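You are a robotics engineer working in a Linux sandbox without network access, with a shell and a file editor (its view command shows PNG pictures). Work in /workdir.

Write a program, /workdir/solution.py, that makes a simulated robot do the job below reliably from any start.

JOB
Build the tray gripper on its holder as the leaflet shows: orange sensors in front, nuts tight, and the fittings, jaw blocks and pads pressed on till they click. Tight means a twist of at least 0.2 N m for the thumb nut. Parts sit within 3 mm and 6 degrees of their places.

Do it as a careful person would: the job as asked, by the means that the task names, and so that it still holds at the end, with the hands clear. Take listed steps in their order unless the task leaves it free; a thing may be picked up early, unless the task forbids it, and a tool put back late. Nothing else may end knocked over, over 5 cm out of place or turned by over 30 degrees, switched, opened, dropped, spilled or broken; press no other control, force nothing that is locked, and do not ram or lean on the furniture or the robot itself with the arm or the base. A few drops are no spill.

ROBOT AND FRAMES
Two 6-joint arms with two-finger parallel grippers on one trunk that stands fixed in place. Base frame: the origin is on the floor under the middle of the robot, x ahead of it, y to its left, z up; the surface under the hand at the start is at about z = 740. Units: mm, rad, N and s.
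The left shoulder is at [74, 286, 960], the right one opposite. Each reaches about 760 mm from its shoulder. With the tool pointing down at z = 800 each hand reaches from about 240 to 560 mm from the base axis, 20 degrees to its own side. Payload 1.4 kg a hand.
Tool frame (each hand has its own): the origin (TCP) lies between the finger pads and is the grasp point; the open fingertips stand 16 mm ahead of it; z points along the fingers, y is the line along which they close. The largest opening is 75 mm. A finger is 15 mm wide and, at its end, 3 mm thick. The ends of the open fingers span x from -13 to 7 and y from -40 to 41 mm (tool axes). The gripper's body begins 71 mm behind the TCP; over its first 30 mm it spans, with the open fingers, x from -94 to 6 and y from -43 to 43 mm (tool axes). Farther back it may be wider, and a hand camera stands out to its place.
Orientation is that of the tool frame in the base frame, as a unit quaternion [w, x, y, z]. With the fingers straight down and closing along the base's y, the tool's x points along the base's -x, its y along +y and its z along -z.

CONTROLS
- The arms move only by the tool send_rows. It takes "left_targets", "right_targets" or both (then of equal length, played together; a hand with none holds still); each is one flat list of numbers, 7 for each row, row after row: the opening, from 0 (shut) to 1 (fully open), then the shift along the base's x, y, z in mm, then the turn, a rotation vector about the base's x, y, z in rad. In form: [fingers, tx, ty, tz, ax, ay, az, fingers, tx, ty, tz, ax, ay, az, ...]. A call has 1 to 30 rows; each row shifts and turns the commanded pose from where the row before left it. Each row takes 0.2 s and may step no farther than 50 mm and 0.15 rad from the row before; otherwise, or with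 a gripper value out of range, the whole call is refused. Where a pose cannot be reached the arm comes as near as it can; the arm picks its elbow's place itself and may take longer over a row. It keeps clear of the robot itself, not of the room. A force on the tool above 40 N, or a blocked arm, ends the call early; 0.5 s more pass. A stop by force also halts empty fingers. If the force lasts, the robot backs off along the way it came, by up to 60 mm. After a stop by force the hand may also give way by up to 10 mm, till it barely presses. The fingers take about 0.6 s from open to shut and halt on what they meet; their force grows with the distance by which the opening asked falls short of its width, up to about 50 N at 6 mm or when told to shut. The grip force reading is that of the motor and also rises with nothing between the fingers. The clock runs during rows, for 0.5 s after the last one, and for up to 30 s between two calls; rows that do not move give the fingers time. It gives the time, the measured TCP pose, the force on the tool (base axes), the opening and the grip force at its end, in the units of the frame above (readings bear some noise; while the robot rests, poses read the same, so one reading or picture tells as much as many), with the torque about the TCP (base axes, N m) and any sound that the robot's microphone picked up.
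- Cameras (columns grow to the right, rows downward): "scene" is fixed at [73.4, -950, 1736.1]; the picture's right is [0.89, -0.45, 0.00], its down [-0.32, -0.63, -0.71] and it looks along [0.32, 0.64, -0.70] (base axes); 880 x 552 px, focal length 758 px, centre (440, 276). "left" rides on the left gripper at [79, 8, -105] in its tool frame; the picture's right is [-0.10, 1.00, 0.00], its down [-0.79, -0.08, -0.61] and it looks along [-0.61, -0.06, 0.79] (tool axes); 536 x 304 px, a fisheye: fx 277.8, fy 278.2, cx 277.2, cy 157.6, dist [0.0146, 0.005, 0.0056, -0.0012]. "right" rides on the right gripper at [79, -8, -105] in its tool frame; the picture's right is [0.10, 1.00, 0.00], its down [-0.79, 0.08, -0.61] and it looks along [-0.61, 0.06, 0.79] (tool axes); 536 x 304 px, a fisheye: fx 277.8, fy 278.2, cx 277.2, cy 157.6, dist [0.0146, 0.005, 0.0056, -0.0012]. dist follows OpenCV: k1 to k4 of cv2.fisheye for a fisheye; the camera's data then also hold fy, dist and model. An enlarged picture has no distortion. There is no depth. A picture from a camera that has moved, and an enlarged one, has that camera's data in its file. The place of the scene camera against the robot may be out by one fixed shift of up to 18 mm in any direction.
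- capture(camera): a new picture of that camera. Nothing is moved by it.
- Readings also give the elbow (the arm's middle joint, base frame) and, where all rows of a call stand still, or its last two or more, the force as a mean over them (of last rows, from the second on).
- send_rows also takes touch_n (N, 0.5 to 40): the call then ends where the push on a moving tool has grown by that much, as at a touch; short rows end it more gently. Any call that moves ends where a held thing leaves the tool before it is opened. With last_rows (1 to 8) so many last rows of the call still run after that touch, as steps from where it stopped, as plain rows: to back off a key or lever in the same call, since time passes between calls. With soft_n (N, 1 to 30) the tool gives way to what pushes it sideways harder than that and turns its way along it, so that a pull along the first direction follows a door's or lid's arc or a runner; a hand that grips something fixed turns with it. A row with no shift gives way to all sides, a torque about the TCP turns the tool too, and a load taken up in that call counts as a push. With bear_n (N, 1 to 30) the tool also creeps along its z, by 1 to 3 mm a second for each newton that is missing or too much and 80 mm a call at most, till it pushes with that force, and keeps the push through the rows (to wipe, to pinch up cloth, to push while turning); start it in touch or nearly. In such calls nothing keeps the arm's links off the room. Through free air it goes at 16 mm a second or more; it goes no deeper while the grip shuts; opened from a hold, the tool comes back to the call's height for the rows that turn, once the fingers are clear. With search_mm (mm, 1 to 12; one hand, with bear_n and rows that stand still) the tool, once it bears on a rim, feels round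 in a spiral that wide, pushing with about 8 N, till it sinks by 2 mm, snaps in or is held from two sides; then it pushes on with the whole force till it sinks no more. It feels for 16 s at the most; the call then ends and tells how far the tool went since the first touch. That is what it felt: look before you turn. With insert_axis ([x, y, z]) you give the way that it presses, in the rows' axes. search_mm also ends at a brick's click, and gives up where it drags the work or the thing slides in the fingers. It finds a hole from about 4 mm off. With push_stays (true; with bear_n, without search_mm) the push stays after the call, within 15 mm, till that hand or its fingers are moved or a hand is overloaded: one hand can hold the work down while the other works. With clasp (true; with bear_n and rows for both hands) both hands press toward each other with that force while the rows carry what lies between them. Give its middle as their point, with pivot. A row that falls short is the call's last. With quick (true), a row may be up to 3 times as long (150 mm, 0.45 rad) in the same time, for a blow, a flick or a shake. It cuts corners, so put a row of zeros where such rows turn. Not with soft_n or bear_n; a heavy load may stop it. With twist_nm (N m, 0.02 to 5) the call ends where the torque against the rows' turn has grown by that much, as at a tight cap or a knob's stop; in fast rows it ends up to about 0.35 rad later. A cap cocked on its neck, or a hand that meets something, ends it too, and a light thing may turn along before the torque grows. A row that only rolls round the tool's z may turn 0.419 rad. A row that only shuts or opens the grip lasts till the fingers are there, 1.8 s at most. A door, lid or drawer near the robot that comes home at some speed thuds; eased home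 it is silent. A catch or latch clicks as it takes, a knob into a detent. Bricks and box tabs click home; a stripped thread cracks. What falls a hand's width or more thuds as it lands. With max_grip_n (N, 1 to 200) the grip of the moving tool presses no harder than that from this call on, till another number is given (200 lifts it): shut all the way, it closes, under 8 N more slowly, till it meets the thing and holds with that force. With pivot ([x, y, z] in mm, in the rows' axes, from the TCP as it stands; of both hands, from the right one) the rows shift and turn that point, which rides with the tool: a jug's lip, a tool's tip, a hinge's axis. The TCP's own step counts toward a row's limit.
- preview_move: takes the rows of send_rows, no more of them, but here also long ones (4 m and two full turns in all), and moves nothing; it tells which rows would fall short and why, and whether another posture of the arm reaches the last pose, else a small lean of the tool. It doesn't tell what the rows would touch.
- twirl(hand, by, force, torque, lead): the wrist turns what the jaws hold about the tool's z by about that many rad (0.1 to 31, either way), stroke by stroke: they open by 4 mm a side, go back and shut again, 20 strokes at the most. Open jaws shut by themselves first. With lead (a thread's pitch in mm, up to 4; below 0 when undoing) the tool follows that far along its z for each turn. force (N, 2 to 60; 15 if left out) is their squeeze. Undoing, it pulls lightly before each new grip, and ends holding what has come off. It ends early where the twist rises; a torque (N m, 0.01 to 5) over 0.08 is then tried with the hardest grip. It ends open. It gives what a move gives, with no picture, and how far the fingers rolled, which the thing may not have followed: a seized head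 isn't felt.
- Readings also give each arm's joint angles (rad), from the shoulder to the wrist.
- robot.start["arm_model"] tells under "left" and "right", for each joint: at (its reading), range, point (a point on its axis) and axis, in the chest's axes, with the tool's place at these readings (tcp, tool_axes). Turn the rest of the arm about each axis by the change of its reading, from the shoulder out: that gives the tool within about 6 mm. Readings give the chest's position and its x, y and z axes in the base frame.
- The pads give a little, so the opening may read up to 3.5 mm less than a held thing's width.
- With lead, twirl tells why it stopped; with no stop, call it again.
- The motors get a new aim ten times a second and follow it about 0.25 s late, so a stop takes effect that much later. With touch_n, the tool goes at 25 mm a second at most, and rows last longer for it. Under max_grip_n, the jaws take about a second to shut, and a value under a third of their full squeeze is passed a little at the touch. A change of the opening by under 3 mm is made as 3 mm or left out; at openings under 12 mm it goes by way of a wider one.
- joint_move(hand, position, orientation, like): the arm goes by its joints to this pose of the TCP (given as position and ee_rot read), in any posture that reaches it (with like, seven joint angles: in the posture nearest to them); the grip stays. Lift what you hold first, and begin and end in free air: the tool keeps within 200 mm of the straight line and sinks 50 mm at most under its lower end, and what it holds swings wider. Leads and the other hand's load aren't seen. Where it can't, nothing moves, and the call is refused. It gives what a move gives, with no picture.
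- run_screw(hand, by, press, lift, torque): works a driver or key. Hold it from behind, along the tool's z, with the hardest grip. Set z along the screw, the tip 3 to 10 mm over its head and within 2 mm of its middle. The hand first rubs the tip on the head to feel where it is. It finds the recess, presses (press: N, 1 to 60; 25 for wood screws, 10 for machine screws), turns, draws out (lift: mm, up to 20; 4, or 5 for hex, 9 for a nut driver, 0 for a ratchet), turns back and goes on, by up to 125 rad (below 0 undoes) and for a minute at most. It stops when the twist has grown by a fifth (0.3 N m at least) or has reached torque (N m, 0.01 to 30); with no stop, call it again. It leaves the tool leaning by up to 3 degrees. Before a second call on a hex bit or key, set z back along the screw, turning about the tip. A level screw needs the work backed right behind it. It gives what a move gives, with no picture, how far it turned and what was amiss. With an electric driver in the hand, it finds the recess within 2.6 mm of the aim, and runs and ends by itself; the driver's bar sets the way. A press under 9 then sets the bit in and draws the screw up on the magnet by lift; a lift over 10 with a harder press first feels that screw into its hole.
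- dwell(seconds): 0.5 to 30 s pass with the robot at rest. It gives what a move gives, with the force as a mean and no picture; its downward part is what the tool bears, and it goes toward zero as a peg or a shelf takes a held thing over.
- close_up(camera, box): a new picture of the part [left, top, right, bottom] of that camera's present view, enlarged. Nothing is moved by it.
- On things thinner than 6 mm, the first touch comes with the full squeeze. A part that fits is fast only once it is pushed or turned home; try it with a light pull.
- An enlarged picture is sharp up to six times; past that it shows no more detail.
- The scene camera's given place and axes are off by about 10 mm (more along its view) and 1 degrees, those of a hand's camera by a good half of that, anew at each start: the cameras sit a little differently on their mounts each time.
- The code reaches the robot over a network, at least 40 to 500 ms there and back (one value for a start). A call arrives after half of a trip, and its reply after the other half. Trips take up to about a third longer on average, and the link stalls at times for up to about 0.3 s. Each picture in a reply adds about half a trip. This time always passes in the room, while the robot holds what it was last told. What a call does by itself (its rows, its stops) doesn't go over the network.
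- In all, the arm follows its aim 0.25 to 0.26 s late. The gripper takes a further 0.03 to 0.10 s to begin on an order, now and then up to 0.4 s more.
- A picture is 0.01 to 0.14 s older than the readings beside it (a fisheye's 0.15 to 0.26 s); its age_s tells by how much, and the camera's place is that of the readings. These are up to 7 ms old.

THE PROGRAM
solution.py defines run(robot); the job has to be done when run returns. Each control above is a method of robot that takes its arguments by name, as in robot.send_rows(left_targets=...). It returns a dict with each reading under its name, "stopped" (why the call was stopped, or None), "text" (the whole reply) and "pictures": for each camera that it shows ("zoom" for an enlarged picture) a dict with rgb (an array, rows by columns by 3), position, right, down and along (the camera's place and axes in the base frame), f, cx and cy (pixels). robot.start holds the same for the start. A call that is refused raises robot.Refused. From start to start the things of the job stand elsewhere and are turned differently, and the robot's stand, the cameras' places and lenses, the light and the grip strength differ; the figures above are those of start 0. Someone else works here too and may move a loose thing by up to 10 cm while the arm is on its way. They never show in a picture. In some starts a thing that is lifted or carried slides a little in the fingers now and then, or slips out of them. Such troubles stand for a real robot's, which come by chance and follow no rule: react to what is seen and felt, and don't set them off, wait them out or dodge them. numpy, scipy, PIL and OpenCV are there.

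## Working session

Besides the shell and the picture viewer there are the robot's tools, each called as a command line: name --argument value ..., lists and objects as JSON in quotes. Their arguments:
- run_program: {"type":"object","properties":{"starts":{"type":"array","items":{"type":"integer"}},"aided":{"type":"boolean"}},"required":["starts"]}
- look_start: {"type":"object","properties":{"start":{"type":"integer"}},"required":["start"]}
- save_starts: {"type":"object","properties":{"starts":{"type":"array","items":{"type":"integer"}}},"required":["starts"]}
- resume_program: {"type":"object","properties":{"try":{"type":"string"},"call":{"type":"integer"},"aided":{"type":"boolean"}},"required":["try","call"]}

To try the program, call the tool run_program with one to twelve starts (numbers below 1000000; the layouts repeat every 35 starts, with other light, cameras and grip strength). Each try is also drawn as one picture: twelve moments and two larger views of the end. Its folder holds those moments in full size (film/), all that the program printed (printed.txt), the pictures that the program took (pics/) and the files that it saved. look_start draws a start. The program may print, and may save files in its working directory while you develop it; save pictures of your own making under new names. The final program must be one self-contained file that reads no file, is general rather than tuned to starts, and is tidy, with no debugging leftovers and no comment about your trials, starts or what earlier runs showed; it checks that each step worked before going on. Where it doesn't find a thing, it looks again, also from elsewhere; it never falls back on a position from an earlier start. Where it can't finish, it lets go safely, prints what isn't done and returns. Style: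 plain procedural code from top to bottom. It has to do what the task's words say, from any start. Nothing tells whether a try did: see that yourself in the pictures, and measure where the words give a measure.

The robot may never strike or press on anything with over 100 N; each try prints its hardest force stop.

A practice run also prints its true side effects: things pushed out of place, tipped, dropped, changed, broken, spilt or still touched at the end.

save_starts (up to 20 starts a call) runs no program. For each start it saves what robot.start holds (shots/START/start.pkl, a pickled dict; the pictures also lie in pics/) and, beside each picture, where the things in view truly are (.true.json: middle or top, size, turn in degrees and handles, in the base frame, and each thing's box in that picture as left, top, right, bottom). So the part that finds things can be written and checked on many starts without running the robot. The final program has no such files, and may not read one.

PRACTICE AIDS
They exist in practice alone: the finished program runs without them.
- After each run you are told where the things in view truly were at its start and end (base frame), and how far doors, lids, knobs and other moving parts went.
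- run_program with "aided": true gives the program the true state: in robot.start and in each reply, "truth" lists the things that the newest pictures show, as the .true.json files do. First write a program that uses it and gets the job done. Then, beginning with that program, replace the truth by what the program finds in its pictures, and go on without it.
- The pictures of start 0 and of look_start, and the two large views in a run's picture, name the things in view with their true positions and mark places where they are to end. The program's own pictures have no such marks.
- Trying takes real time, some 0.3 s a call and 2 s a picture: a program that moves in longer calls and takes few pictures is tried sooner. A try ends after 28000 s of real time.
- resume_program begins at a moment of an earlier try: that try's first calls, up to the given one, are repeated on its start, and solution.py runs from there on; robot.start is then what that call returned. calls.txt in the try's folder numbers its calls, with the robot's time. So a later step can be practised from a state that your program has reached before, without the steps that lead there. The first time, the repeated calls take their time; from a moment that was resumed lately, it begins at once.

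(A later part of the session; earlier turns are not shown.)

View /workdir/runs/026_start8/film.png

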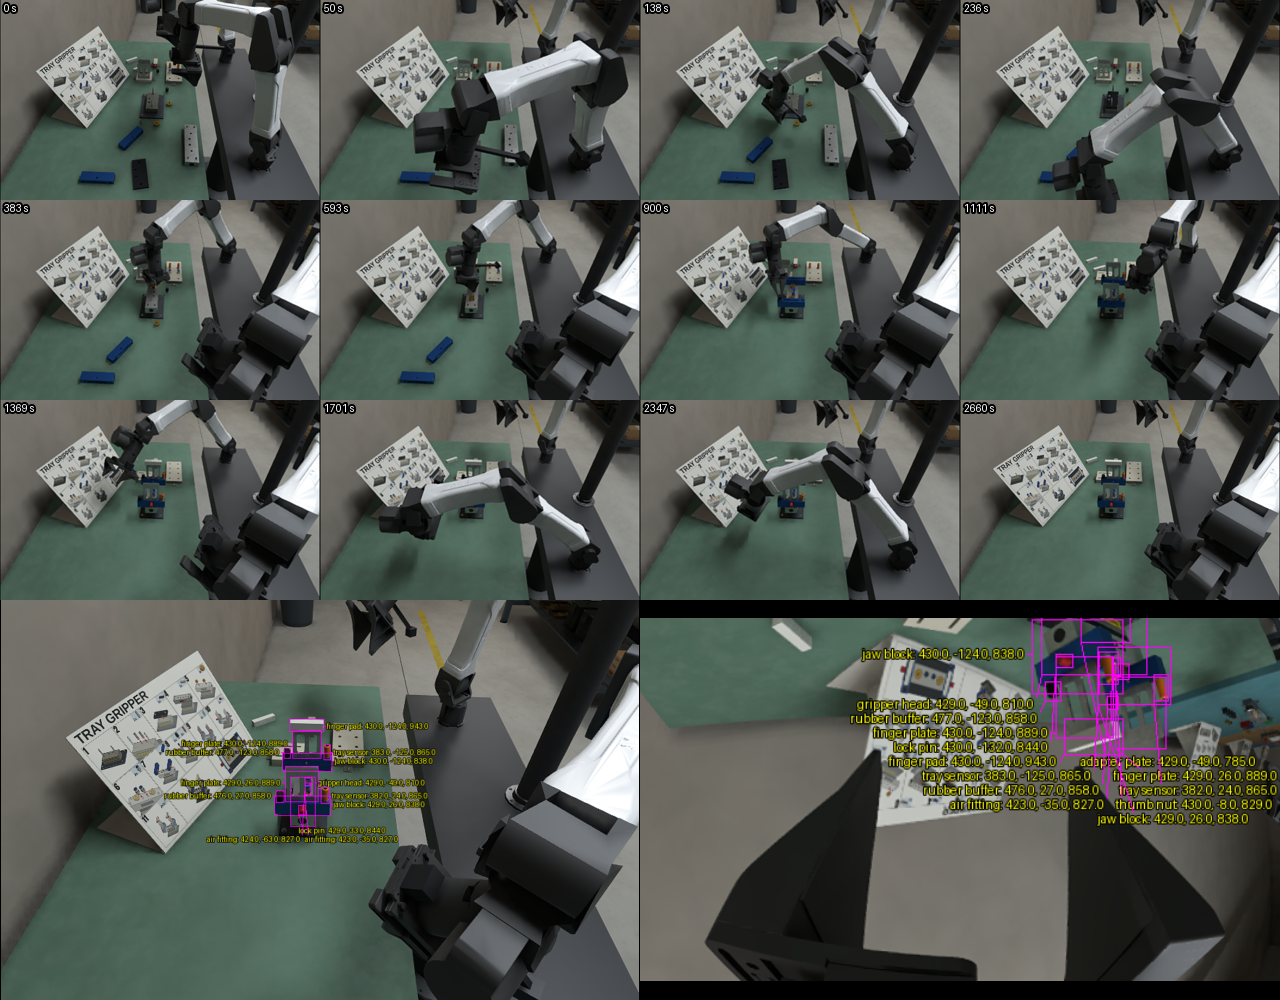

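```bash
cd /workdir; cat src/50_vision.py
```

```text
# ---------------------------------------------------------------------------------- pictures

def project(pic, points):
    """The pixels of points in the camera's frame."""
    xy, z = points[..., :2], points[..., 2:]
    if "dist" not in pic:
        return xy / np.maximum(z, 1) * pic["f"] + pic["centre"]
    r = length(xy)[..., None] + 1e-9
    angle = np.arctan2(r, z)
    return xy / r * angle * np.polyval([*pic["dist"][::-1], 1], angle * angle) * pic["f"] + pic["centre"]


def rays(pic, pixels):
    """The directions, in the camera's frame, in which pixels look."""
    xy = (pixels - pic["centre"]) / pic["f"]
    if "dist" not in pic:
        return unit(np.c_[xy, np.ones(len(xy))])
    r = angle = length(xy) + 1e-9
    for _ in range(4):
        angle = r / np.polyval([*pic["dist"][::-1], 1], angle * angle)
    return np.c_[xy * (np.sin(angle) / r)[:, None], np.cos(angle)]


def lens_of(data):
    lens = {"f": np.array([data["f"], data.get("fy", data["f"])]), "centre": np.array([data["cx"], data["cy"]]) - .5,
            "size": np.array(data["rgb"].shape[1::-1])}
    return {**lens, "dist": np.array(data["dist"])} if data.get("model") == "fisheye" else lens


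def camera_frame(data):
    return square_frame(np.array([data["right"], data["down"], data["along"]]).T, data["position"])


def colour_maps(arm, rgb):
    """Which pixels have which colour, judged against the table's green."""
    logs = np.log(cv2.GaussianBlur(rgb, (0, 0), 1.) + 4)
    a, b, level = logs[..., 0] - logs[..., 1], logs[..., 2] - logs[..., 1], logs.mean(2)
    table = (np.abs(a - arm["green"][0]) < .09) & (np.abs(b - arm["green"][1]) < .09) & (level > 3.4)
    if table.mean() > .08:
        arm["green"] = np.array([np.median(values[table]) for values in (a, b, level)])
    a, b, level = a - arm["green"][0] - .24, b - arm["green"][1] - .14, level - arm["green"][2]
    dull = (np.abs(a) < .3) & (np.abs(b) < .33)
    grey = dull & (a > -.14)
    dark = dull & (level < -.55) & ((a > -.14) | (level < -1.))
    return np.stack([(np.abs(a + .24) < .1) & (np.abs(b + .14) < .14) & ~dark, grey, dark, grey & (level > -.5),
                     (b > .2) & (a < -.1) | (b > .35), (b < -.45) & (a < .45), (b < -.4) & (a > .33),
                     (a > .5) & (b > -.45)], axis=-1).astype(np.float32)


def edge_maps(smooth):
    """How surely an edge runs through each pixel, for eight directions."""
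    gx, gy = (cv2.Sobel(smooth, cv2.CV_32F, *order) / 8 for order in ((1, 0), (0, 1)))
    xx, xy, yy = ((p * q).sum(2) for p, q in ((gx, gx), (gx, gy), (gy, gy)))
    noise = float(np.sqrt(np.median((xx + yy)[::4, ::4])))
    across = [np.sqrt(np.abs(xx * c * c + xy * (2 * c * s) + yy * s * s))
              for k in range(8) for c, s in [(float(np.cos(k * np.pi / 8)), float(np.sin(k * np.pi / 8)))]]
    sure = np.stack([np.maximum(across[k] - 1.5 * across[k - 4] - noise, 0) for k in range(8)], axis=-1)
    return sure / (sure + 2), noise


def coarser(edges, colours):
    """Maps of edges and colours at full size and halved five times."""
    maps = {"edges": [edges], "colours": [colours]}
    for _ in range(5):
        maps["edges"].append(cv2.GaussianBlur(cv2.dilate(maps["edges"][-1], np.ones((3, 3)))[::2, ::2], (3, 3), .7))
        maps["colours"].append(cv2.pyrDown(maps["colours"][-1]))
    return maps


def read_picture(arm, data):
    """Prepares a picture of an arm's camera, and takes over the arm's reading from it."""
    arm["read"] = camera_frame(data) @ inverse(arm["camera"]["base"])
    rgb = np.asarray(data["rgb"], np.float32)
    smooth = cv2.GaussianBlur(16 * np.sqrt(rgb + 4), (0, 0), .8)
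    edges, noise = edge_maps(smooth)
    return {**lens_of(data), **coarser(edges, colour_maps(arm, rgb)), "arm": arm, "smooth": smooth, "noise": noise,
            "hand": hand_shape(arm["gap"]), "other hand": hand_shape(other_arm(arm)["gap"])}


def inside(pic, pixels, border=3):
    return ((pixels > border) & (pixels < pic["size"] - 1 - border)).all(-1)


def look_up(maps, level, pixels, channels):
    values = maps[level]
    column, row = (np.clip(pixels[..., i] / 2 ** level + .5, 0, values.shape[1 - i] - 1).astype(int) for i in (0, 1))
    return values[row, column, channels]


def unblocked(eye, points, blockers, shrink=.3):
    """What share of the way from the eye to each point is free."""
    share = np.ones(len(points))
    for body, T in blockers:
        start, way = apply(inverse(T), eye), (points - eye) @ T[:3, :3]
        t = np.clip(way @ (body["middle"] - start) / (way * way).sum(1), 0, share)
        near = np.flatnonzero(length(start + t[:, None] * way - body["middle"]) < body["radius"] - shrink)
        for planes in body["planes"] if len(near) else ():
            rate = way[near] @ planes[:, :3].T + 1e-9
            t = -(planes[:, :3] @ start + planes[:, 3] + shrink) / rate
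            enter, leave = np.where(rate < 0, t, 0).max(1).clip(0), np.where(rate > 0, t, 1).min(1)
            share[near] = np.minimum(share[near], np.where(enter < leave, enter, 1))
    return share


def hidden(eye, points, blockers, shrink=.3):
    """Which points cannot be seen from the eye."""
    return unblocked(eye, points, blockers, shrink) < 1


def outline(body, eye):
    """The edge points of a shape that face the eye, with their directions."""
    edges = body["edges"]
    sight = unit(eye - edges[:, :3])
    rows = [edges[np.maximum((sight * edges[:, 6:9]).sum(1), (sight * edges[:, 9:]).sum(1)) > .04, :6]]
    for foot, top, radius in ((r[:3], r[3:6], r[6]) for r in body["rods"]):
        axis, count = unit(top - foot), int(np.clip(length(top - foot) / 1.5, 3, 14))
        away = eye - foot - axis * ((eye - foot) @ axis)
        cosine = radius / length(away)
        for side in (-1, 1) if length(away) > .2 * length(eye - foot) and cosine < 1 else ():
            out = cosine * unit(away) + side * np.sqrt(1 - cosine ** 2) * np.cross(axis, unit(away))
            points = foot + radius * out + np.outer((np.arange(count) + .5) / count, top - foot)
            rows.append(np.c_[points, np.tile(axis, (count, 1))])
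    rows = np.vstack(rows)
    return rows[:, :3], rows[:, 3:]


def coloured(body, up):
    """The patches of a shape that have a known colour when that direction is up."""
    patches = body["patches"].copy()
    patches[(patches[:, 6] == METAL) & (patches[:, 3:6] @ up > .78), 6] = GREY
    return patches[patches[:, 6] < METAL]


def hands_in(pic):
    return [(pic["hand"], pose(pic["arm"])), (pic["other hand"], pose(other_arm(pic["arm"])))]


def in_view(pic, body, C, blockers):
    """The edge points (with directions) and the patches of a shape, at C from the camera, that the picture shows."""
    camera = pose(pic["arm"]["camera"])
    T, eye = camera @ C, inverse(C)[:3, 3]
    points, directions = outline(body, eye)
    patches = coloured(body, T[2, :3])
    patches = patches[(unit(eye - patches[:, :3]) * patches[:, 3:6]).sum(1) > .2]
    every = np.vstack([points, patches[:, :3]])
    seen = inside(pic, project(pic, apply(C, every))) & (apply(C, every)[:, 2] > 10)
    seen[seen] = ~hidden(camera[:3, 3], apply(T, every[seen]), blockers + [(body, T)])
    if body is not pic["hand"]:
        seen[seen] = ~hidden(camera[:3, 3], apply(T, every[seen]), hands_in(pic), -.7)
    return points[seen[:len(points)]], directions[seen[:len(points)]], patches[seen[len(points):]]


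def image_edges(pic, C, points, directions):
    """The pixels of edge points, their normals, and how the pixels move with a twist of the thing."""
    pixels = project(pic, apply(C, points))
    slopes = np.stack([project(pic, apply(C, points + .01 * e)) - pixels for e in (X, Y, Z)], axis=-1) / .01
    along = unit((slopes @ directions[:, :, None])[..., 0])
    moves = np.concatenate([slopes, np.cross(points[:, None], slopes)], axis=-1)
    return pixels, along[:, ::-1] * [-1, 1], moves


def turns_of(normals):
    """Which of the eight edge maps goes with each normal."""
    return np.round(np.arctan2(normals[:, 1], normals[:, 0]) * 8 / np.pi).astype(int) % 8


def search(pic, C, covariance, points, directions, patches):
    """The twist at which edges and colours agree best, found by a swarm that narrows step by step,
    and over how many pixels it was sought."""
    random = world["random"]
    keep = random.permutation(len(points))[:110]
    points, directions, patches = points[keep], directions[keep], patches[random.permutation(len(patches))[:50]]
    _, normals, moves = image_edges(pic, C, points, directions)
    stiffness, prior = np.einsum("nij,nik->jk", moves, moves) / len(points), np.linalg.inv(covariance)
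    scale = reach = np.sqrt(np.trace(stiffness @ covariance))
    every, turns, colours = np.vstack([points, patches[:, :3]]), turns_of(normals), patches[:, 6].astype(int)
    swarm = 1.4 * random.standard_normal((900, 6)) @ np.linalg.cholesky(covariance).T
    swarm[:300] *= random.random((300, 1))
    while True:
        scale *= .55
        level = int(np.clip(np.log2(scale / 1.3), 0, 5))
        pixels = project(pic, apply(C @ twist(swarm), every))
        score = look_up(pic["edges"], level, pixels[:, :len(points)], turns).mean(1) - .002 * (swarm @ prior * swarm).sum(1)
        if len(patches):
            score += .6 * look_up(pic["colours"], max(level - 1, 0), pixels[:, len(points):], colours).sum(1) / (len(patches) + 2)
        best = swarm[np.argsort(-score)[:25]]
        if scale < 1.2:
            return best[0], reach
        jitter = np.linalg.cholesky(np.linalg.inv(2 * prior + stiffness / (.4 * scale) ** 2))
        swarm = np.vstack([best, best[(25 * random.random(275) ** 2).astype(int)] + random.standard_normal((275, 6)) @ jitter.T])


def edge_peaks(pic, pixels, normals, reach):
    """Where, along each normal, the picture has edges, and how strong they are."""
    steps = np.arange(-reach - 1, reach + 1.01, .5)
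    profile = 0
    for aside in (-1.5, 0, 1.5):
        at = (pixels[:, None] + steps[:, None] * normals[:, None] + aside * normals[:, None, ::-1] * [1, -1]).astype(np.float32)
        profile = profile + cv2.remap(pic["smooth"], at[..., 0], at[..., 1], cv2.INTER_CUBIC, borderMode=cv2.BORDER_REPLICATE) / 3
    slope = length(profile[:, 2:] - profile[:, :-2])
    before, here, after = slope[:, :-2], slope[:, 1:-1], slope[:, 2:]
    peak = (here >= before) & (here > after) & (here > .8 + 1.5 * pic["noise"])
    return steps[2:-2] + .25 * (before - after) / np.minimum(before - 2 * here + after, -1e-6), np.where(peak, np.minimum(here, 20), 0)


def match(pic, body, start, covariance, blockers):
    """Fits a shape to a picture, from the frame start in the camera's. None if too little of it is in view."""
    view = in_view(pic, body, start, blockers)
    if len(view[0]) < 12:
        return None
    covariance = covariance + spread(body["middle"], .1, .1)
    change, reach = search(pic, start, covariance, *view)
    C = start @ twist(change)
    points, directions, patches = in_view(pic, body, C, blockers)
    if len(points) < 12:
        return None
    distance = length(apply(C, points.mean(0)))
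    blur = max(.55, .12 * pic["f"][0] / distance)
    prior, rows = np.linalg.inv(4 * covariance), np.arange(len(points))
    for width in (3 * blur, 2 * blur, 1.3 * blur, blur):
        pixels, normals, moves = image_edges(pic, C, points, directions)
        offsets, strengths = edge_peaks(pic, pixels, normals, np.ceil(2.5 * width))
        J, step, so_far = np.einsum("ni,nij->nj", normals, moves), np.zeros(6), untwist(inverse(start) @ C)
        for _ in range(3):
            chosen = (strengths / (1 + ((offsets - (J @ step)[:, None]) / width) ** 2)).argmax(1)
            found, offset = strengths[rows, chosen] > 0, offsets[rows, chosen]
            weights = found / (1 + ((offset - J @ step) / width) ** 2) ** 2 / (2 * blur) ** 2
            weight = J.T @ (J * weights[:, None])
            step = np.linalg.solve(weight + prior, J.T @ (weights * offset) - prior @ so_far)
        C = C @ twist(step)
    hits = found & (np.abs(offset - J @ step) < 1.5 * blur)
    agree = look_up(pic["colours"], 0, project(pic, apply(C, patches[:, :3])), patches[:, 6].astype(int))

    # The flanks of a lying dowel mirror the table. A grey stripe of its size is as good as its outline.
    beside = pixels + normals * np.sign(((pixels - pixels.mean(0)) * normals).sum(1))[:, None] * 2 * pic["f"][0] / distance
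    stripe = (body is SHAPES["dowel"] and len(agree) > 14 and agree.mean() > .9
              and look_up(pic["colours"], 0, beside, GREY).mean() < .25)

    # The shape itself is not exact, which limits what one picture can tell. A plate seen edge-on tells only its plane.
    size, slack = np.sqrt(points.var(0).sum()), .06 + .25 * distance / pic["f"][0]
    sight = unit(inverse(C)[:3, 3] - points.mean(0))
    floor = spread(points.mean(0), slack, 1.5 * slack / size / DEG)
    floor[:3, :3] += np.outer(sight, sight) * (distance * slack / size) ** 2
    if body is SHAPES["plate"] and abs(sight[1]) < .25:
        floor += spread(points.mean(0), (8, 0, 8), (0, 5, 3))
    damping = np.linalg.inv(np.eye(6) + weight @ floor)
    weight, pull = damping @ weight, damping @ (J.T @ (weights * (offset - J @ step)))
    off = pull + weight @ untwist(inverse(start) @ C)
    surprise = off @ np.linalg.pinv(weight + weight @ covariance @ weight, 1e-9, True) @ off
    return {"C": C, "weight": (weight + weight.T) / 2, "pull": pull, "surprise": surprise, "count": len(points),
            "edges": max(hits.mean(), .88 * stripe), "colours": (agree.sum() + 1) / (len(agree) + 1), "reach": reach,
            "scale": distance / pic["f"][0]}


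def convincing(fit, edges=.5):
    """Whether a fit finds well over that share of its edges: the more so, the wider it was sought.
    Where very many edges are there, glare or shade may hide the colours."""
    if fit is None or fit["count"] * (fit["edges"] - .3) < 5:
        return False
    luck, sure = 2 * np.log2(max(fit["reach"] / 2, 1)), fit["count"] * (fit["edges"] - .75)
    return (fit["count"] * (fit["edges"] - edges) > luck
            and (fit["count"] * (fit["edges"] - .55) > luck + 16 or fit["colours"] > (.35 if sure > 4 else .6)))


def merit(fit, T=np.eye(4)):
    """How well a fit of a thing at T explains the picture; upright is the more likely."""
    return fit["count"] * (fit["edges"] - .5) + 15 * fit["colours"] + 3 * T[2, 2] if fit else -np.inf


def try_fit(pic, thing, doubt=0.):
    """Fits a thing where it is thought to be; doubt is a further covariance of all errors."""
    C, H = relation(thing, pic["arm"]["camera"])
    return match(pic, SHAPES[thing["kind"]], C, H @ (world["P"] + doubt) @ H.T, bodies(but=[thing]))


def accept(pic, thing, fit):
    correct_relation(thing, pic["arm"]["camera"], fit["C"], fit["weight"], fit["pull"])
    thing["seen"] = world["pictures"]


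def observe(pic, thing, changes=(), shaky=None, edges=.5):
    """Takes in what a picture shows of a thing, even if its place changed by one of these covariances,
    and the shaky arm is more off its estimate than is usual."""
    fit, taken = try_fit(pic, thing), 0.
    for change in changes:
        plausible = convincing(fit, edges) and fit["surprise"] < 14
        if plausible and fit["edges"] > .85:
            break
        doubt = np.zeros_like(world["P"])
        doubt[thing["at"], thing["at"]] = change
        if shaky:
            doubt[wobble_of(shaky), wobble_of(shaky)] = np.diag(16 * WOBBLE ** 2)
        other = try_fit(pic, thing, doubt)
        if convincing(other, edges) and (merit(other) - merit(fit)) / (2 + .04 * other["count"]) > (1 if plausible else -1):
            fit, taken = other, doubt
    if not convincing(fit, edges) or fit["surprise"] > 30:
        return False
    world["P"] += taken
    accept(pic, thing, fit)
    return True


def observe_fingers(pic):
    """The fingers in the picture tell how the camera sits on the hand."""
    arm = pic["arm"]
    C, H = relation(arm, arm["camera"])
    load = [(SHAPES[arm["holds"]["kind"]], pose(arm["holds"]))] if arm["holds"] else []
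    fit = match(pic, pic["hand"], C, H @ world["P"] @ H.T, load)
    if not convincing(fit, .6):
        return False
    accept(pic, arm, fit)
    return True


def take_bearings(pic, but=()):
    """Takes in the things that stand about in a picture: the firm ones first, and of those the ones that show best."""
    view, shown, count = inverse(pose(pic["arm"]["camera"])), [], 0
    for thing in things():
        body, C = SHAPES[thing["kind"]], view @ pose(thing)
        if thing["kind"] == "leaflet" or any(thing is b for b in but) or thing["on"] and thing["on"]["kind"] == "hand":
            continue
        corners = apply(C, body["edges"][::4, :3])
        large = body["radius"] * pic["f"][0] / length(corners.mean(0)) > 30
        if large and (inside(pic, project(pic, corners)) & (corners[:, 2] > 10)).mean() > .25:
            points = in_view(pic, body, C, bodies(but=[thing]))[0]
            firm = thing["kind"] in FIXTURES or thing["on"] is not None and thing["kind"] not in ("plate", "pad")
            shown += [(not firm, -len(points) * min(body["radius"], 50), thing)] * (len(points) > 24)
    for _, _, thing in sorted(shown, key=lambda entry: entry[:2]):
        if count < 5:
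            count += observe(pic, thing, [0.] * (count == 0 and thing["kind"] != "plate"), pic["arm"], .63)
    return count


# ---------------------------------------------------------------------------------- finding things

def forget_the_gone(pic):
    """Gives up the places of loose parts where the picture shows the bare table instead."""
    for thing in loose_things():
        C = relation(thing, pic["arm"]["camera"])[0]
        patches = in_view(pic, SHAPES[thing["kind"]], C, bodies(but=[thing]))[2]
        green = look_up(pic["colours"], 0, project(pic, apply(C, patches[:, :3])), GREEN)
        if thing.get("seen") != world["pictures"] and length(C[:3, 3]) < 400 and green.sum() > 2 + .45 * len(green):
            forget(thing)


def table_points(pic, pixels, height=0.):
    """Where the rays of pixels meet a level at that height over the table."""
    camera = pose(pic["arm"]["camera"])
    way = rays(pic, pixels) @ camera[:3, :3].T
    return camera[:3, 3] + way * ((TABLE + height - camera[2, 3]) / np.minimum(way[:, 2], -.05))[:, None]


def note_table(pic):
    """Takes in where a whole view shows the table's top."""
    camera, points = pose(pic["arm"]["camera"]), TABLE_GRID * [1, 1, 0] + TABLE * Z
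    pixels = project(pic, apply(inverse(camera), points))
    shown = inside(pic, pixels) & (length(points - camera[:3, 3]) < 650) & ~hidden(camera[:3, 3], points, bodies() + hands_in(pic))
    world["green"] += shown * (2 * look_up(pic["colours"], 0, pixels, GREEN) - 1)


def pixel_grid(pic):
    """Every fourth pixel of every fourth row."""
    return np.stack(np.meshgrid(*(np.arange(1.5, size, 4.) for size in pic["size"])), axis=-1).reshape(-1, 2)


def full_size(pic, values):
    """A map of all pixels from the values at pixel_grid."""
    values = values.reshape(-1, len(np.arange(1.5, pic["size"][0], 4.))).astype(np.float32)
    return cv2.resize(values, tuple(map(int, pic["size"])), interpolation=cv2.INTER_NEAREST)


def open_pixels(pic):
    """A mask of the pixels in which no known thing shows (1), and which also lie on the table nearby (2)."""
    points, eye = table_points(pic, pixel_grid(pic)), pose(pic["arm"]["camera"])[:3, 3]
    free = ~(hidden(eye, points, bodies(), -3.) | hidden(eye, points, hands_in(pic), -2.))
    free = cv2.erode(full_size(pic, free * (1 + (length(points - eye) < 600))), np.ones((3, 3))).astype(np.uint8)
    green, top = cv2.erode((pic["colours"][0][..., GREEN] > 0).astype(np.uint8), np.ones((5, 5))), np.ones_like(free)
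    if green.any():
        cv2.fillConvexPoly(top, cv2.convexHull(cv2.findNonZero(green)), 2)
    return np.minimum(free, top)


def blobs(pic, mask):
    """The connected spots of a mask, largest first: their pixels and their area on the table."""
    count, labels, stats, centres = cv2.connectedComponentsWithStats(mask.astype(np.uint8))
    scales = length(table_points(pic, centres, 15) - pose(pic["arm"]["camera"])[:3, 3]) / pic["f"][0]
    areas = stats[:, 4] * scales ** 2
    return [(np.argwhere(labels == i)[:, ::-1].astype(float), areas[i])
            for i in np.argsort(-areas) if i and stats[i, 4] >= 6 and areas[i] > 8]


def guess(pic, kind, rest, pixels, area, free):
    """Lays a thing on a spot in many ways, and gives the frame whose colours agree best, with their share."""
    body, random = FILLED.get(kind, SHAPES[kind]), world["random"]
    base = resting(kind, rest)
    patches = coloured(body, base[2, :3])
    points, normals, colours = apply(base, patches[:, :3]), patches[:, 3:6] @ base[:3, :3].T, patches[:, 6].astype(int)
    colours[(colours == GREY) & (kind != "holder")] = KINDS[kind]["colour"] if kind in ("head", "plate") else GREY
    seeds = points[(colours == KINDS[kind]["colour"]) & (normals[:, 2] > -.1)]
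    count = int(np.clip(2 * area, 600, 2500))
    seeds = seeds[random.integers(len(seeds), size=count)]
    yaws = about(Z, random.uniform(-1, 1, count) * (.3 if kind == "leaflet" else np.pi))
    targets = table_points(pic, pixels[random.integers(len(pixels), size=count)], seeds[:, 2] - TABLE)
    places = shift(targets) @ yaws @ shift(-seeds)
    keep = random.permutation(np.flatnonzero(normals[:, 2] > -.1))[:70]
    view = inverse(pose(pic["arm"]["camera"])) @ places
    spots = apply(view, points[keep])
    facing = (unit(spots) * (normals[keep] @ np.swapaxes(view[:, :3, :3], 1, 2))).sum(-1) < -.2
    at = project(pic, spots)
    known = (look_up([free[..., None]], 0, at, 0) > 0) & inside(pic, at)
    agree = np.where(known, look_up(pic["colours"], 0, at, colours[keep]), .5)
    share = (agree * facing).sum(1) / (facing.sum(1) + .2)
    return places[share.argmax()] @ base, share.max()


def stands_alone(pic, body, T, free):
    """The share of green round a thing's outline, as far as nothing known is there."""
    corners = project(pic, apply(inverse(pose(pic["arm"]["camera"])) @ T, body["corners"]))
    mask = np.zeros_like(free)
    cv2.fillConvexPoly(mask, cv2.convexHull(corners.round().astype(np.int32)), 1)
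    around = (cv2.dilate(mask, np.ones((13, 13))) - cv2.dilate(mask, np.ones((5, 5)))) * (free > 0)
    return (pic["colours"][0][..., GREEN] * around).sum() / (around.sum() + 1e-9)


def has_room(pic, kind, T):
    """Whether a part at T is mostly within the picture and runs through nothing else."""
    points = apply(inverse(pose(pic["arm"]["camera"])) @ T, SHAPES[kind]["edges"][:, :3])
    return inside(pic, project(pic, points)).mean() > .55 and room_for(kind, T, bodies()) > -4


def try_place(pic, thing, T, reach):
    """Fits a thing that may rest on the table within reach of T."""
    body = FILLED.get(thing["kind"], SHAPES[thing["kind"]])
    put(thing, None, T, np.eye(6))
    put(thing, None, T, play(thing, (60, 60, .3), (.3, .3, 12)))
    C, H = relation(thing, pic["arm"]["camera"])
    sight = unit(inverse(C)[:3, 3] - body["middle"])
    across = np.c_[np.eye(3) - np.outer(sight, sight), np.zeros((3, 3))] @ adjoint(shift(-body["middle"])) / reach
    covariance = np.linalg.inv(np.linalg.inv(H @ world["P"] @ H.T + 1e-9 * np.eye(6)) + across.T @ across)
    fit = match(pic, body, C, covariance, bodies(but=[thing]))
    thing["known"] = False
    if fit:
        level = np.c_[T[:2, :3], np.zeros((2, 3))]
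        fit["pinned"] = np.linalg.eigvalsh(level @ fit["weight"] @ level.T)[0] > .1
        fit["T"] = T
    return fit


def settle(pic, thing, fit):
    """Makes a fit from try_place the thing's place."""
    put(thing, None, fit["T"], np.eye(6))
    loose = thing["kind"] not in FIXTURES
    put(thing, None, fit["T"], play(thing, (60, 60, .3 if loose else .1), (.3, .3, 30) if loose else (.05, .05, 30)))
    accept(pic, thing, fit)
    attach(thing, None)
    for kind, T in KIT.get(thing["kind"], ()):
        part = next(t for t in world["things"] if t["kind"] == kind and not t["known"])
        sigma = {"plate": ((.4, .4, .1), (1.5, .3, .3)), "pin": ((.3, .3, .5), (1.2, .7, 0))}.get(kind, ((.25, .25, .1), (.7, .7, 0)))
        put(part, thing, T, spread(KINDS[kind]["travel"] / 2 * Z, *sigma))


def edges_found(pic, body, C, blockers):
    """Which of a shape's edge points in view have an edge of the picture close by."""
    pixels, normals, _ = image_edges(pic, C, *in_view(pic, body, C, blockers)[:2])
    return look_up(pic["edges"], 1, pixels, turns_of(normals)) > .25


def turn_over(pic, thing):
    """Changes a part's frame by a half turn if the picture is the better explained by that. Tells whether it did."""
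    body, blockers = SHAPES[thing["kind"]], bodies(but=[thing])
    flips = [half_turn(thing["kind"], axis) for axis in FLIPS.get(thing["kind"], ())]
    fit = flips and match(pic, body, relation(thing, pic["arm"]["camera"])[0], spread(body["middle"], .4, .3), blockers)
    if not fit:
        return False
    merits = [(edges_found(pic, body, fit["C"] @ F, blockers) - .5).sum() + 3 * (pose(thing) @ F)[2, 2] for F in [np.eye(4)] + flips]
    if max(merits) > merits[0] + 4:
        attach(thing, thing["on"], flips[np.argmax(merits[1:])])
    return max(merits) > merits[0] + 4


def identify(pic, thing, pixels, area, free):
    """The best way in which a spot can be that thing, or None."""
    kind, fits = thing["kind"], []
    body = FILLED.get(kind, SHAPES[kind])
    for rest in KINDS[kind]["rests"]:
        T, share = guess(pic, kind, rest, pixels, area, free)
        centre = apply(T, body["middle"] * (kind not in FIXTURES))
        for yaw in {"stand": (0, 90), "holder": (0, 180), "rack": (0, 180)}.get(kind, (0,)) if share > .65 else ():
            fits.append(try_place(pic, thing, shift(centre) @ about(Z, yaw * DEG) @ shift(-centre) @ T, 2 + .06 * body["radius"]))
    camera = pose(pic["arm"]["camera"])
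    fits = [fit for fit in fits if convincing(fit) and fit["colours"] > .7 and fit["pinned"]
            and fit["edges"] > {"leaflet": .85, "stand": .52 + 18 / fit["count"]}.get(kind, .72 - world["lenience"] / 2)
            and (kind in FIXTURES or has_room(pic, kind, camera @ fit["C"]) and stands_alone(pic, body, camera @ fit["C"], free) > .6)]
    return max(fits, key=lambda fit: merit(fit, fit["T"]), default=None)


SPOT_AREAS = {"holder": (200, 3e3), "rack": (20, 2e3), "block": (30, 600), "leaflet": (4e3, 1e6), "stand": (3e3, 4e4),
              "head": (1200, 3e4), "adapter": (2500, 3e4), "jaw": (700, 2e4), "nut": (200, 3e3), "pad": (400, 1.5e4),
              "buffer": (100, 1e3), "sensor": (60, 800), "fitting": (25, 400), "pin": (70, 600), "plate": (1500, 2e4),
              "dowel": (8, 400)}


def recognise(pic, kinds):
    """Looks in a picture for the things of these kinds whose place is not known. Gives the open pixels that are left."""
    free = open_pixels(pic)
    for kind in kinds:
        colour = pic["colours"][0][..., KINDS[kind]["colour"]] > 0
        tried = np.zeros(free.shape, bool)
        while thing := next((t for t in world["things"] if t["kind"] == kind and not t["known"]), None):
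            low, high = SPOT_AREAS[kind]
            spot = next(((p, a) for p, a in blobs(pic, colour & ~tried & (free > 1)) if low < a < high), None)
            if spot is None:
                break
            fit = identify(pic, thing, *spot, free)
            if fit:
                settle(pic, thing, fit)
                turn_over(pic, thing)
                free = open_pixels(pic)
            else:
                tried[tuple(spot[0].astype(int).T[::-1])] = True
    return free
```

```bash
cd /workdir; cat src/55_fallen.py; cat src/70_motion.py
```

```text
# ---------------------------------------------------------------------------------- finding parts that fell

def what_is_new(pic):
    """The picture without the edges of all that is known, and with the distance of the known scene in each pixel."""
    camera, (width, height) = pose(pic["arm"]["camera"]), pic["size"]
    eye, points = camera[:3, 3], table_points(pic, pixel_grid(pic))
    busy = hands_in(pic) + [(SHAPES["leaflet"], pose(t)) for t in things("leaflet")] + [(SHELF, np.eye(4))]
    share = unblocked(eye, points, bodies() + hands_in(pic))
    known = unblocked(eye, points, busy, -2.5) < np.minimum(share + 1e-3, 1)
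    depth = share * length(points - eye)
    known |= (depth > 550) | (within_table(eye + share[:, None] * (points - eye)) < -10)
    edges = pic["edges"][0] * (1 - cv2.dilate(full_size(pic, known), np.ones((5, 5))))[..., None]
    for thing in things():
        C = inverse(camera) @ pose(thing)
        points, directions, _ = in_view(pic, SHAPES[thing["kind"]], C, bodies(but=[thing]))
        if len(points):
            strokes = project(pic, apply(C, np.stack([points - 3.5 * directions, points + 3.5 * directions], axis=1)))
            turns, kept = turns_of(image_edges(pic, C, points, directions)[1]), np.ones((8, height, width), np.uint8)
            thickness = int(3 + 2.5 * pic["f"][0] / length(apply(C, points.mean(0))))
            for k in range(8):
                cv2.polylines(kept[k], strokes[(turns - k + 1) % 8 < 3].round().astype(np.int32), False, 0, thickness)
            edges *= kept.transpose(1, 2, 0)
    return {**pic, **coarser(edges, pic["colours"][0]), "depth": [full_size(pic, depth)[..., None]]}


def attitudes(kind):
    """Many turns in which a part may lie after a fall, most of them near a way in which it can rest."""
    random, rests = world["random"], np.array(KINDS[kind]["rests"])
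    count = 500 if KINDS[kind]["sides"] > 2 else 1500
    tilts = frame(turn(random.normal(size=(count, 3)) * random.choice([.05, .2, .5, 1.5], (count, 1))))
    return about(Z, random.uniform(0, 2 * np.pi, count)) @ tilts @ rests[random.integers(len(rests), size=count)]


def lay_on_edges(new, kind, attitude, ways, floors, turns):
    """Lays a part, turned like that, so that its outline runs through an edge pixel, for each of these pixels (its ray,
    the point of the known scene behind it and its edge's turn). Gives the best score, with its frame."""
    body, random, camera = SHAPES[kind], world["random"], pose(new["arm"]["camera"])
    eye, T = camera[:3, 3], resting(kind, attitude, *floors[:, :2].mean(0))
    points, directions = outline(body, apply(inverse(T), eye))
    if len(points) < 4:
        return -np.inf, T
    keep, patches = random.permutation(len(points))[:60], coloured(body, T[2, :3])
    patches = random.permutation(patches[(unit(apply(inverse(T), eye) - patches[:, :3]) * patches[:, 3:6]).sum(1) > .2])[:25]
    wanted = turns_of(image_edges(new, inverse(camera) @ T, points[keep], directions[keep])[1])
    every = apply(T, np.vstack([points[keep], patches[:, :3]]))
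    chosen = every[((wanted == turns[:, None]) + random.random((len(turns), len(keep)))).argmax(1)]
    heights = chosen[:, 2] + (floors[:, 2] - TABLE) * (random.random(len(turns)) < .7)
    moves = eye + ways * ((heights - eye[2]) / np.minimum(ways[:, 2], -.05))[:, None] - chosen
    seen = apply(inverse(camera), every + moves[:, None])
    pixels, n = project(new, seen), len(keep)
    shown = inside(new, pixels) & (length(seen) < look_up(new["depth"], 0, pixels, 0) + 3)
    level = int(np.clip(np.log2(.08 * body["radius"] * new["f"][0] / length(seen[:, 0]).mean()), 0, 4))
    edges = np.where(shown[:, :n], look_up(new["edges"], level, pixels[:, :n], wanted), .15)
    colours = np.where(shown[:, n:], look_up(new["colours"], max(level - 1, 0), pixels[:, n:], patches[:, 6].astype(int)), .4)
    scores = edges.mean(1) + .4 * (colours.sum(1) + 1) / (len(patches) + 2)
    return scores.max(), shift(moves[scores.argmax()]) @ T


def cast_about(new, kind):
    """Different frames at which a part would explain the new edges of a picture."""
    body, random, camera = SHAPES[kind], world["random"], pose(new["arm"]["camera"])
    strength, tinged = new["edges"][0].max(2), cv2.dilate(new["colours"][0][..., KINDS[kind]["colour"]], np.ones((7, 7)))
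    odds = (strength ** 2 * (strength > .15) * (1 + 8 * tinged)).ravel().astype(float) + 1e-12
    rows, columns = np.unravel_index(random.choice(len(odds), 4000, p=odds / odds.sum()), strength.shape)
    ways = rays(new, np.c_[columns, rows]) @ camera[:3, :3].T
    floors, turns = camera[:3, 3] + ways * new["depth"][0][rows, columns], new["edges"][0][rows, columns].argmax(1)
    guesses, found = [], []
    for attitude in attitudes(kind):
        near = random.choice(np.argsort(length(floors - random.choice(floors)))[:random.integers(200, 4000)], 200)
        guesses.append(lay_on_edges(new, kind, attitude, ways[near], floors[near], turns[near]))
    for _, T in sorted(guesses, key=lambda guess: -guess[0]):
        if len(found) < 24 and all(length(apply(T - U, body["middle"])) > .3 * body["radius"] or T[:3, 2] @ U[:3, 2] < .96 for U in found):
            found.append(T)
    return found


def room_for(kind, T, obstacles):
    """How far a part at the frames T keeps from the table and the obstacles."""
    return clearance(apply(T, np.vstack([SHAPES[kind]["edges"][:, :3], SHAPES[kind]["patches"][:, :3]])), 0., obstacles, 20)


def holes_for(kind):
    """Where a part may stick after a fall: in a fixture, or in the seat that is being worked on. Gives things and frames."""
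    holes = [(fixture, pose(fixture) @ T) for fixture in things(*KIT) for part, T in KIT[fixture["kind"]] if part == kind]
    return holes + [(s["on"], pose(s["on"]) @ s["seat"]) for s in world["steps"] if s["kind"] == kind and "seat" in s and not s["part"]]


def support(kind, fit, sight):
    """Adds to a fit the frame near it, along the line of sight, at which the part touches something or sticks
    in a hole, and how far off that is."""
    for holder, home in holes_for(kind):
        tip = inverse(home) @ fit["T"]
        if -3 < tip[2, 3] < KINDS[kind]["travel"] - 1.5 and length(tip[:2, 3]) < (12 if kind == "plate" else 5) and tip[2, 2] > .9:
            return fit.update(on=holder, off=0.)
    slides = np.arange(-12., 12.5)
    frames = shift(np.outer(slides, sight)) @ fit["T"]
    firm, every = (room_for(kind, frames, obstacles) for obstacles in (bodies(but=loose_things()), bodies()))
    off = np.abs(slides) + 3 * (np.maximum(-firm - .5, 0) + np.maximum(every - .5, 0))
    fit.update(on=None, off=off.min(), T=frames[off.argmin()])


def fallen_fits(pic, kind, starts):
    """Fits of a part that may lie anyhow in a picture, at these frames or at others, the best first."""
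    body, new, camera = SHAPES[kind], what_is_new(pic), pose(pic["arm"]["camera"])
    homes = [T @ shift(share * KINDS[kind]["travel"] * Z) for _, T in holes_for(kind) for share in (0, .6)]
    fits = []
    for T in starts + homes + cast_about(new, kind):
        fit = match(new, body, inverse(camera) @ T, spread(body["middle"], .15 * body["radius"], 10), bodies())
        if fit and fit["edges"] > .4 and (fit := match(new, body, fit["C"], spread(body["middle"], .04 * body["radius"], 3), bodies())):
            found = edges_found(new, body, fit["C"], bodies())
            fit.update(T=camera @ fit["C"], new=found.sum() / (len(found) + 1))
            support(kind, fit, unit(apply(fit["T"], body["middle"]) - camera[:3, 3]))
            fits.append(fit)
    fits = [f for f in fits if f["count"] > 20 and min(f["edges"], f["colours"] + .2, f["new"] + .1) > .6 and f["off"] < 25]
    return sorted(fits, key=lambda fit: .3 * fit["off"] / fit["scale"] - merit(fit) - 20 * fit["new"])


def find_fallen(pic, thing, starts):
    """Looks in a close-up for a part that may lie anyhow, and takes in its place. Tells whether it is there."""
    kind = thing["kind"]
    for fit in fallen_fits(pic, kind, starts):
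        edges, new = fit["edges"] + world["lenience"], fit["new"] + world["lenience"]
        if (min(edges, new) > .72 and fit["count"] * (edges - .62) > 8 and fit["off"] < 8 + 6 * fit["scale"]
                and (fit["colours"] > .7 or fit["count"] * (edges - .75) > 14)):
            put(thing, None, fit["T"], np.eye(6))
            put(thing, None, fit["T"], play(thing, (10, 10, 3 if fit["on"] else 1), 12))
            accept(pic, thing, fit)
            attach(thing, fit["on"])
            turn_over(pic, thing)
            for other in loose_things():
                if other is not thing and room_for(kind, pose(thing), [(SHAPES[other["kind"]], pose(other))]) < -5:
                    forget(other)
            return True
    return False


# ---------------------------------------------------------------------------------- moving

def tool_reading(reply, hand):
    w, x, y, z = reply[hand + "_ee_rot"]
    return frame(Rotation.from_quat([x, y, z, w]).as_matrix(), reply[hand + "_position"])


def listen(reply):
    """Counts the thuds, and the parts that have clicked home and not popped off again."""
    heard = str(reply.get("heard", ""))
    world["clicks"] += heard.count("snap") + heard.count("click") - heard.count("pop")
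    world["thuds"] += "thud" in heard


def note(reply):
    """Takes over the readings of a reply."""
    for hand in HANDS:
        arm = world[hand]
        arm.update(read=tool_reading(reply, hand), gap=reply[hand + "_finger_gap"], force=np.array(reply[hand + "_force"]))
        if arm["holds"] and arm["gap"] < max(arm["width"] - 5, 1):
            forget(arm["holds"])
            arm["holds"] = None
    listen(reply)


def send(arm, frames=(), rest=1, shut=(), start=None, **options):
    """Sends the tool through frames, given as it would read them, with the fingers shut in those rows.
    Its aim is taken to be at start, or else where it is. Gives the last reply."""
    hand, before = arm["name"], arm["read"]
    frames = np.array([before if start is None else start, *frames])
    steps = [np.r_[b[:3, 3] - a[:3, 3], turn_vector(b[:3, :3] @ a[:3, :3].T)] for a, b in zip(frames, frames[1:])]
    rows = []
    for i, step in enumerate(steps + [np.zeros(6)] * rest):
        parts = int(max(length(step[:3]) / 49, length(step[3:]) / .148) / (3 if options.get("quick") else 1)) + 1
        rows += [[arm["opening"] * (i not in shut), *map(float, step / parts)]] * parts
    for i in range(0, len(rows), 30):
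        reply = world["robot"].send_rows(**{hand + "_targets": sum(rows[i:i + 30], [])}, **options)
        note(reply)
        if reply["stopped"]:
            break
    free = len(frames) > 1 and start is None and not reply["stopped"]
    q = joints_for(hand, frames if free else np.array([before, arm["read"]]), as_read=True)[0]
    for change in np.diff(q, axis=0):
        arm["lag"] = np.clip(arm["lag"] + change / .0016, -1, 1)
    shake(arm, np.abs(q[-1] - q[0]).max(), .02)
    return reply


def set_jaws(arm, gap):
    arm["opening"] = float(gap) / 75
    return send(arm)


def glide(arm, goal, pace=14., **options):
    """Moves the tool straight to a frame, by that many mm a row."""
    start, end = arm["read"], reading_for(arm, goal)
    count = int(max(length(end[:3, 3] - start[:3, 3]) / pace, angle_between(start, end) / .08)) + 1
    return send(arm, between(start, end, count), **options)


def miss(arm, goal, point=16 * Z):
    """How far a point of the tool is from where it would be with the tool at goal, and the angle between the two."""
    T = pose(arm)
    return length(apply(T, point) - apply(goal, point)), angle_between(T, goal)


def creep(arm, goal, within, point=16 * Z):
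    """Glides to a frame, and corrects once more if the joints' friction leaves the tool off it."""
    for _ in range(2):
        distance, angle = miss(arm, goal, point)
        if distance < within and angle < within * DEG:
            break
        share = 1 - .25 * (distance < 2)
        if glide(arm, pose(arm) @ twist(share * untwist(inverse(pose(arm)) @ goal)))["stopped"]:
            break


def push(arm, way, force, pace=3.):
    """Moves the tool by up to way, until it meets that force. Tells whether it did."""
    start, count = arm["read"], int(length(way) / pace) + 1
    if send(arm, shift(np.outer(np.arange(1, count + 1) / count, way)) @ start, 0, touch_n=force)["stopped"]:
        return True
    beyond = start[:3, 3] + way - arm["read"][:3, 3]
    if length(beyond) > 2.5:
        send(arm, shift(np.outer([-.5, -1], beyond)) @ arm["read"], 0)
    return False


def lean(arm, force, point, ahead=0., wiggle=0.):
    """Goes a few mm ahead, presses with a point of the tool, wiggles sideways by so many mm, and eases off again.
    Each joint's aim is set off by just what it gives under that force, so nothing is twisted or pushed aside."""
    hand, as_read = arm["name"], arm["read"] @ inverse(pose(arm))
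    force = as_read[:3, :3] @ force
    there = shift(ahead * unit(force)) @ arm["read"]
    q = joints_for(hand, there, as_read=True)[0]
    _, points, axes = skeleton(hand, q, as_read=True)
    give = np.cross(axes, apply(as_read, point) - points) @ force / STIFFNESS
    give = np.clip(q + give, np.minimum(q, LOWEST), np.maximum(q, HIGHEST)) - q
    count = int(max(length(force) / 6 + 1, np.abs(give).sum() / .1)) + 1
    aims = [*between(arm["read"], there, 2)] if ahead else []
    aims += [*skeleton(hand, q + np.outer(np.arange(1, count + 1) / count, give), as_read=True)[0]]
    if wiggle:
        circle = turn(np.outer(np.arange(9) * 2 * np.pi / 5, unit(force))) @ unit(np.cross(force, X))
        aims += [*(shift(wiggle * np.r_[.5, .7, .8, .9, 1, 1, 1, 1, 0][:, None] * circle) @ aims[-1])]
    if not send(arm, aims, start=arm["read"])["stopped"]:
        send(arm, between(aims[-1], arm["read"], count), 0, start=aims[-1])


def follow(arm, path):
    """Goes along true joint values, more slowly round their corners and with a load. Tells whether it got through;
    where the arm is held back, its aim is taken back too."""
    hand, q, pace = arm["name"], [path[0]], 22 if arm["holds"] else 44
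    for a, b in zip(path, path[1:]):
        T = skeleton(hand, np.linspace(a, b, 41))[0]
        turns = angle_between(T[1:], T[:-1])
        way = np.r_[0, np.cumsum(np.maximum(length(np.diff(T[:, :3, 3], axis=0)) / pace, turns / .13))]
        spent = np.r_[0, np.cumsum(np.diff(way) / np.minimum(.4 + .6 * np.minimum(way[1:], way[-1] - way[:-1]), 1))]
        q += list(np.linspace(a, b, 41)[0] + np.outer(
            np.interp(np.linspace(0, spent[-1], int(spent[-1]) + 2)[1:], spent, np.linspace(0, 1, 41)), b - a))
    biases = np.linspace(bias_of(arm), bias_of(arm, reading_for(arm, skeleton(hand, path[-1])[0])), len(q))
    aims = skeleton(hand, np.array(q) - biases, as_read=True)[0][1:]
    reply = send(arm, aims, rest=2)
    short, at_limit = length(aims[-1][:3, 3] - arm["read"][:3, 3]), joints_for(hand, arm["read"], as_read=True)[1] < .04
    if not reply["stopped"] and (short > (6 if at_limit else 12) or "leant on" in reply["text"]):
        send(arm, [arm["read"]], start=aims[-1])
        return False
    return not reply["stopped"]


def travel(arm, goal, gap=None):
    """Takes the tool to a frame on a free way, with the other arm parked. Opens empty fingers to gap on the way."""
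    other = other_arm(arm)
    if not other["parked"] and goal is not None:
        travel(other, None)
    arm["parked"] = goal is None
    goal = skeleton(arm["name"], PARKED[arm["name"]])[0] if goal is None else goal
    load = arm["holds"]
    if gap is not None and gap < arm["gap"] - 20:
        set_jaws(arm, gap)
    elif gap is not None:
        arm["opening"] = float(gap) / 75
    for _ in range(2):
        path = find_path(arm, goal, max(arm["gap"], gap or 0))
        if path is None or arm["holds"] is not load:
            return False
        if follow(arm, path) and miss(arm, goal)[0] < 6:
            return arm["holds"] is load
    return False


# ---------------------------------------------------------------------------------- looking

def snap(arm, pixels=None, least=45):
    """A picture of an arm's camera: the whole view, or a close-up that takes in these pixels of it."""
    robot, hand = world["robot"], arm["name"]
    world["pictures"] += 1
    if pixels is None:
        reply = robot.capture(camera=hand)
    else:
        size = arm["lens"]["size"]
        low, high = np.clip(pixels.min(0), 0, size), np.clip(pixels.max(0), 0, size)
        half = int(np.clip((high - low).max() / 2 + 8, least, size[1] / 2))
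        centre = np.clip((low + high) / 2, half, size - half).astype(int)
        reply = robot.close_up(camera=hand, box=np.r_[centre - half, centre + half].tolist())
    listen(reply)
    return read_picture(arm, reply["pictures"][hand if pixels is None else "zoom"])


def look_at(arm, points, but=(), least=70):
    """A close-up of points in the base frame, with the bearings that it gives taken in."""
    pic = snap(arm, project(arm["lens"], apply(inverse(pose(arm["camera"])), points)), least)
    observe_fingers(pic)
    take_bearings(pic, but)
    return pic


def corners_of(thing):
    return apply(pose(thing), SHAPES[thing["kind"]]["corners"])


def missing():
    """The kinds of which some thing's place is not known, those that are easily told first. A fixture comes with its parts."""
    kinds = [kind for kind in KINDS if any(t["kind"] == kind and not t["known"] for t in world["things"])]
    return [kind for kind in kinds if not any(part == kind for fixture in kinds for part, _ in KIT.get(fixture, ()))]


def sight(arm, T, points, obstacles=None):
    """How well, from 0 to 1, an arm's camera sees points with the tool at the frames T. With obstacles, for one frame."""
    camera = T @ arm["camera"]["base"]
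    seen = apply(inverse(camera), points)
    pixels = project(arm["lens"], seen)
    well = inside(arm["lens"], pixels, 25) * (pixels[..., 1] < arm["lens"]["centre"][1] + 20) * np.clip(1.7 - length(seen) / 300, 0, 1)
    return well if obstacles is None else well * ~hidden(camera[:3, 3], points, obstacles + [(hand_shape(75), T)])


def go_and_see(points, been, but=()):
    """Takes the camera that can do it best to a new place from which these points show. Gives its arm, or None."""
    views, obstacles = [], bodies(but)
    for arm in (world[hand] for hand in HANDS if not world[hand]["holds"]):
        q = world["random"].uniform((-1.4, -.4, .6, 0, -.8, -1.6), (1.4, 1.3, 2.4, 1.4, .8, 1.6), (6000, 6))
        tools = skeleton(arm["name"], q)[0]
        eyes = tools @ arm["camera"]["base"]
        fine = (tools[:, 2, 3] > TABLE + 90) & (tools[:, 0, 3] > 240) & (eyes[:, 2, 2] < -.5)
        tools = tools[fine & np.all([length(eyes[:, :3, 3] - eye) > 110 for eye in been + [0 * Z]], axis=0)]
        tools = tools[np.argsort(-sight(arm, tools, points).mean(1) + .1 * length(tools[:, :3, 3] - points.mean(0)) / 300)[:60]]
        tools = tools[robot_clearance(arm["name"], tools, 75., bodies() + hazards(), 30) > 25][:14]
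        views += [(sight(arm, T, points, obstacles).mean() + .05 * (not arm["parked"]), arm, T) for T in tools]
    for _, arm, T in sorted(views, key=lambda view: -view[0])[:3]:
        if travel(arm, T, 75):
            been.append(pose(arm["camera"])[:3, 3])
            return arm
    return None


def lookout_points():
    """The points of TABLE_GRID, lifted out of the fixtures."""
    covered = np.any([distance_to(body, apply(inverse(T), TABLE_GRID)) < 2 for body, T in bodies()], axis=0)
    return TABLE_GRID + 24 * covered[:, None] * Z


def inspect(arm, pic):
    """Recognises the fixtures in a whole view, and loose parts in close-ups of the spots that are left."""
    observe_fingers(pic)
    if take_bearings(pic):
        forget_the_gone(pic)
    free = recognise(pic, [kind for kind in missing() if kind in FIXTURES])
    note_table(pic)
    eye = pose(arm["camera"])[:3, 3]
    world["unseen"] *= 1 - .8 * sight(arm, pose(arm), lookout_points(), bodies())
    for pixels, _ in blobs(pic, (free > 1) & (pic["colours"][0][..., GREEN] == 0))[:14]:
        distance = length(table_points(pic, pixels).mean(0) - eye)
        if not missing() or distance > 480 or (free[tuple(pixels.astype(int).T[::-1])] > 0).mean() < .4:
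            continue
        close = snap(arm, pixels, int(np.clip(18000 / distance, 45, 70)))
        take_bearings(close)
        recognise(close, missing())
        free = open_pixels(pic)


def inspect_for(arm, pic, thing):
    """Takes close-ups of the places in a whole view at which a fallen part may lie."""
    body, tried = SHAPES[thing["kind"]], []
    for fit in fallen_fits(pic, thing["kind"], []):
        place = apply(fit["T"], body["middle"])
        if len(tried) < 4 and all(length(place - other) > 30 for other in tried):
            tried.append(place)
            if find_fallen(look_at(arm, apply(fit["T"], body["corners"]), least=55), thing, [fit["T"]]):
                return


def viewpoints():
    """Tool frames, high over the table, from which the cameras see all of it."""
    rows = ((270, 990, 0), (400, 975, 12), (500, 955, 28))
    order = ((0, 170), (0, 420), (1, 420), (1, 170), (2, 170), (2, 420))
    return [(world[hand], shift((rows[i][0], side * y, rows[i][1])) @ about(Y, (180 - rows[i][2]) * DEG))
            for hand, side in (("right", -1), ("left", 1)) for i, y in order]


def survey():
    """Looks over the whole table for all things."""
    for arm, T in viewpoints():
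        if missing() and travel(arm, T, 75):
            inspect(arm, snap(arm))
    seek(FIXTURES, 20)
    seek(KINDS, 4)


def seek(kinds, views):
    """Looks where missing things are most likely to be, from ever new places, ever more widely and less strictly,
    until all of these kinds are found."""
    been = []
    for view in range(views):
        lost = [t for t in world["things"] if t["kind"] in kinds and t["kind"] in missing() and not t["known"]]
        if not lost:
            return
        points = lookout_points()
        odds = sum(.05 if t["last"] is None else .004 + np.exp(-.5 * (length((points - t["last"])[:, :2]) / 75) ** 2) for t in lost)
        odds = (odds * world["unseen"]) ** (8 / (8 + view)) * (within_table(points) > -1)
        del been[:-12]
        if arm := go_and_see(world["random"].choice(points, 120, p=odds / odds.sum()), been):
            pic = snap(arm)
            inspect(arm, pic)
            for thing in lost:
                if not thing["known"] and thing["kind"] not in FIXTURES:
                    inspect_for(arm, pic, thing)
        world["lenience"] = min(world["lenience"] + .015, .1)
```

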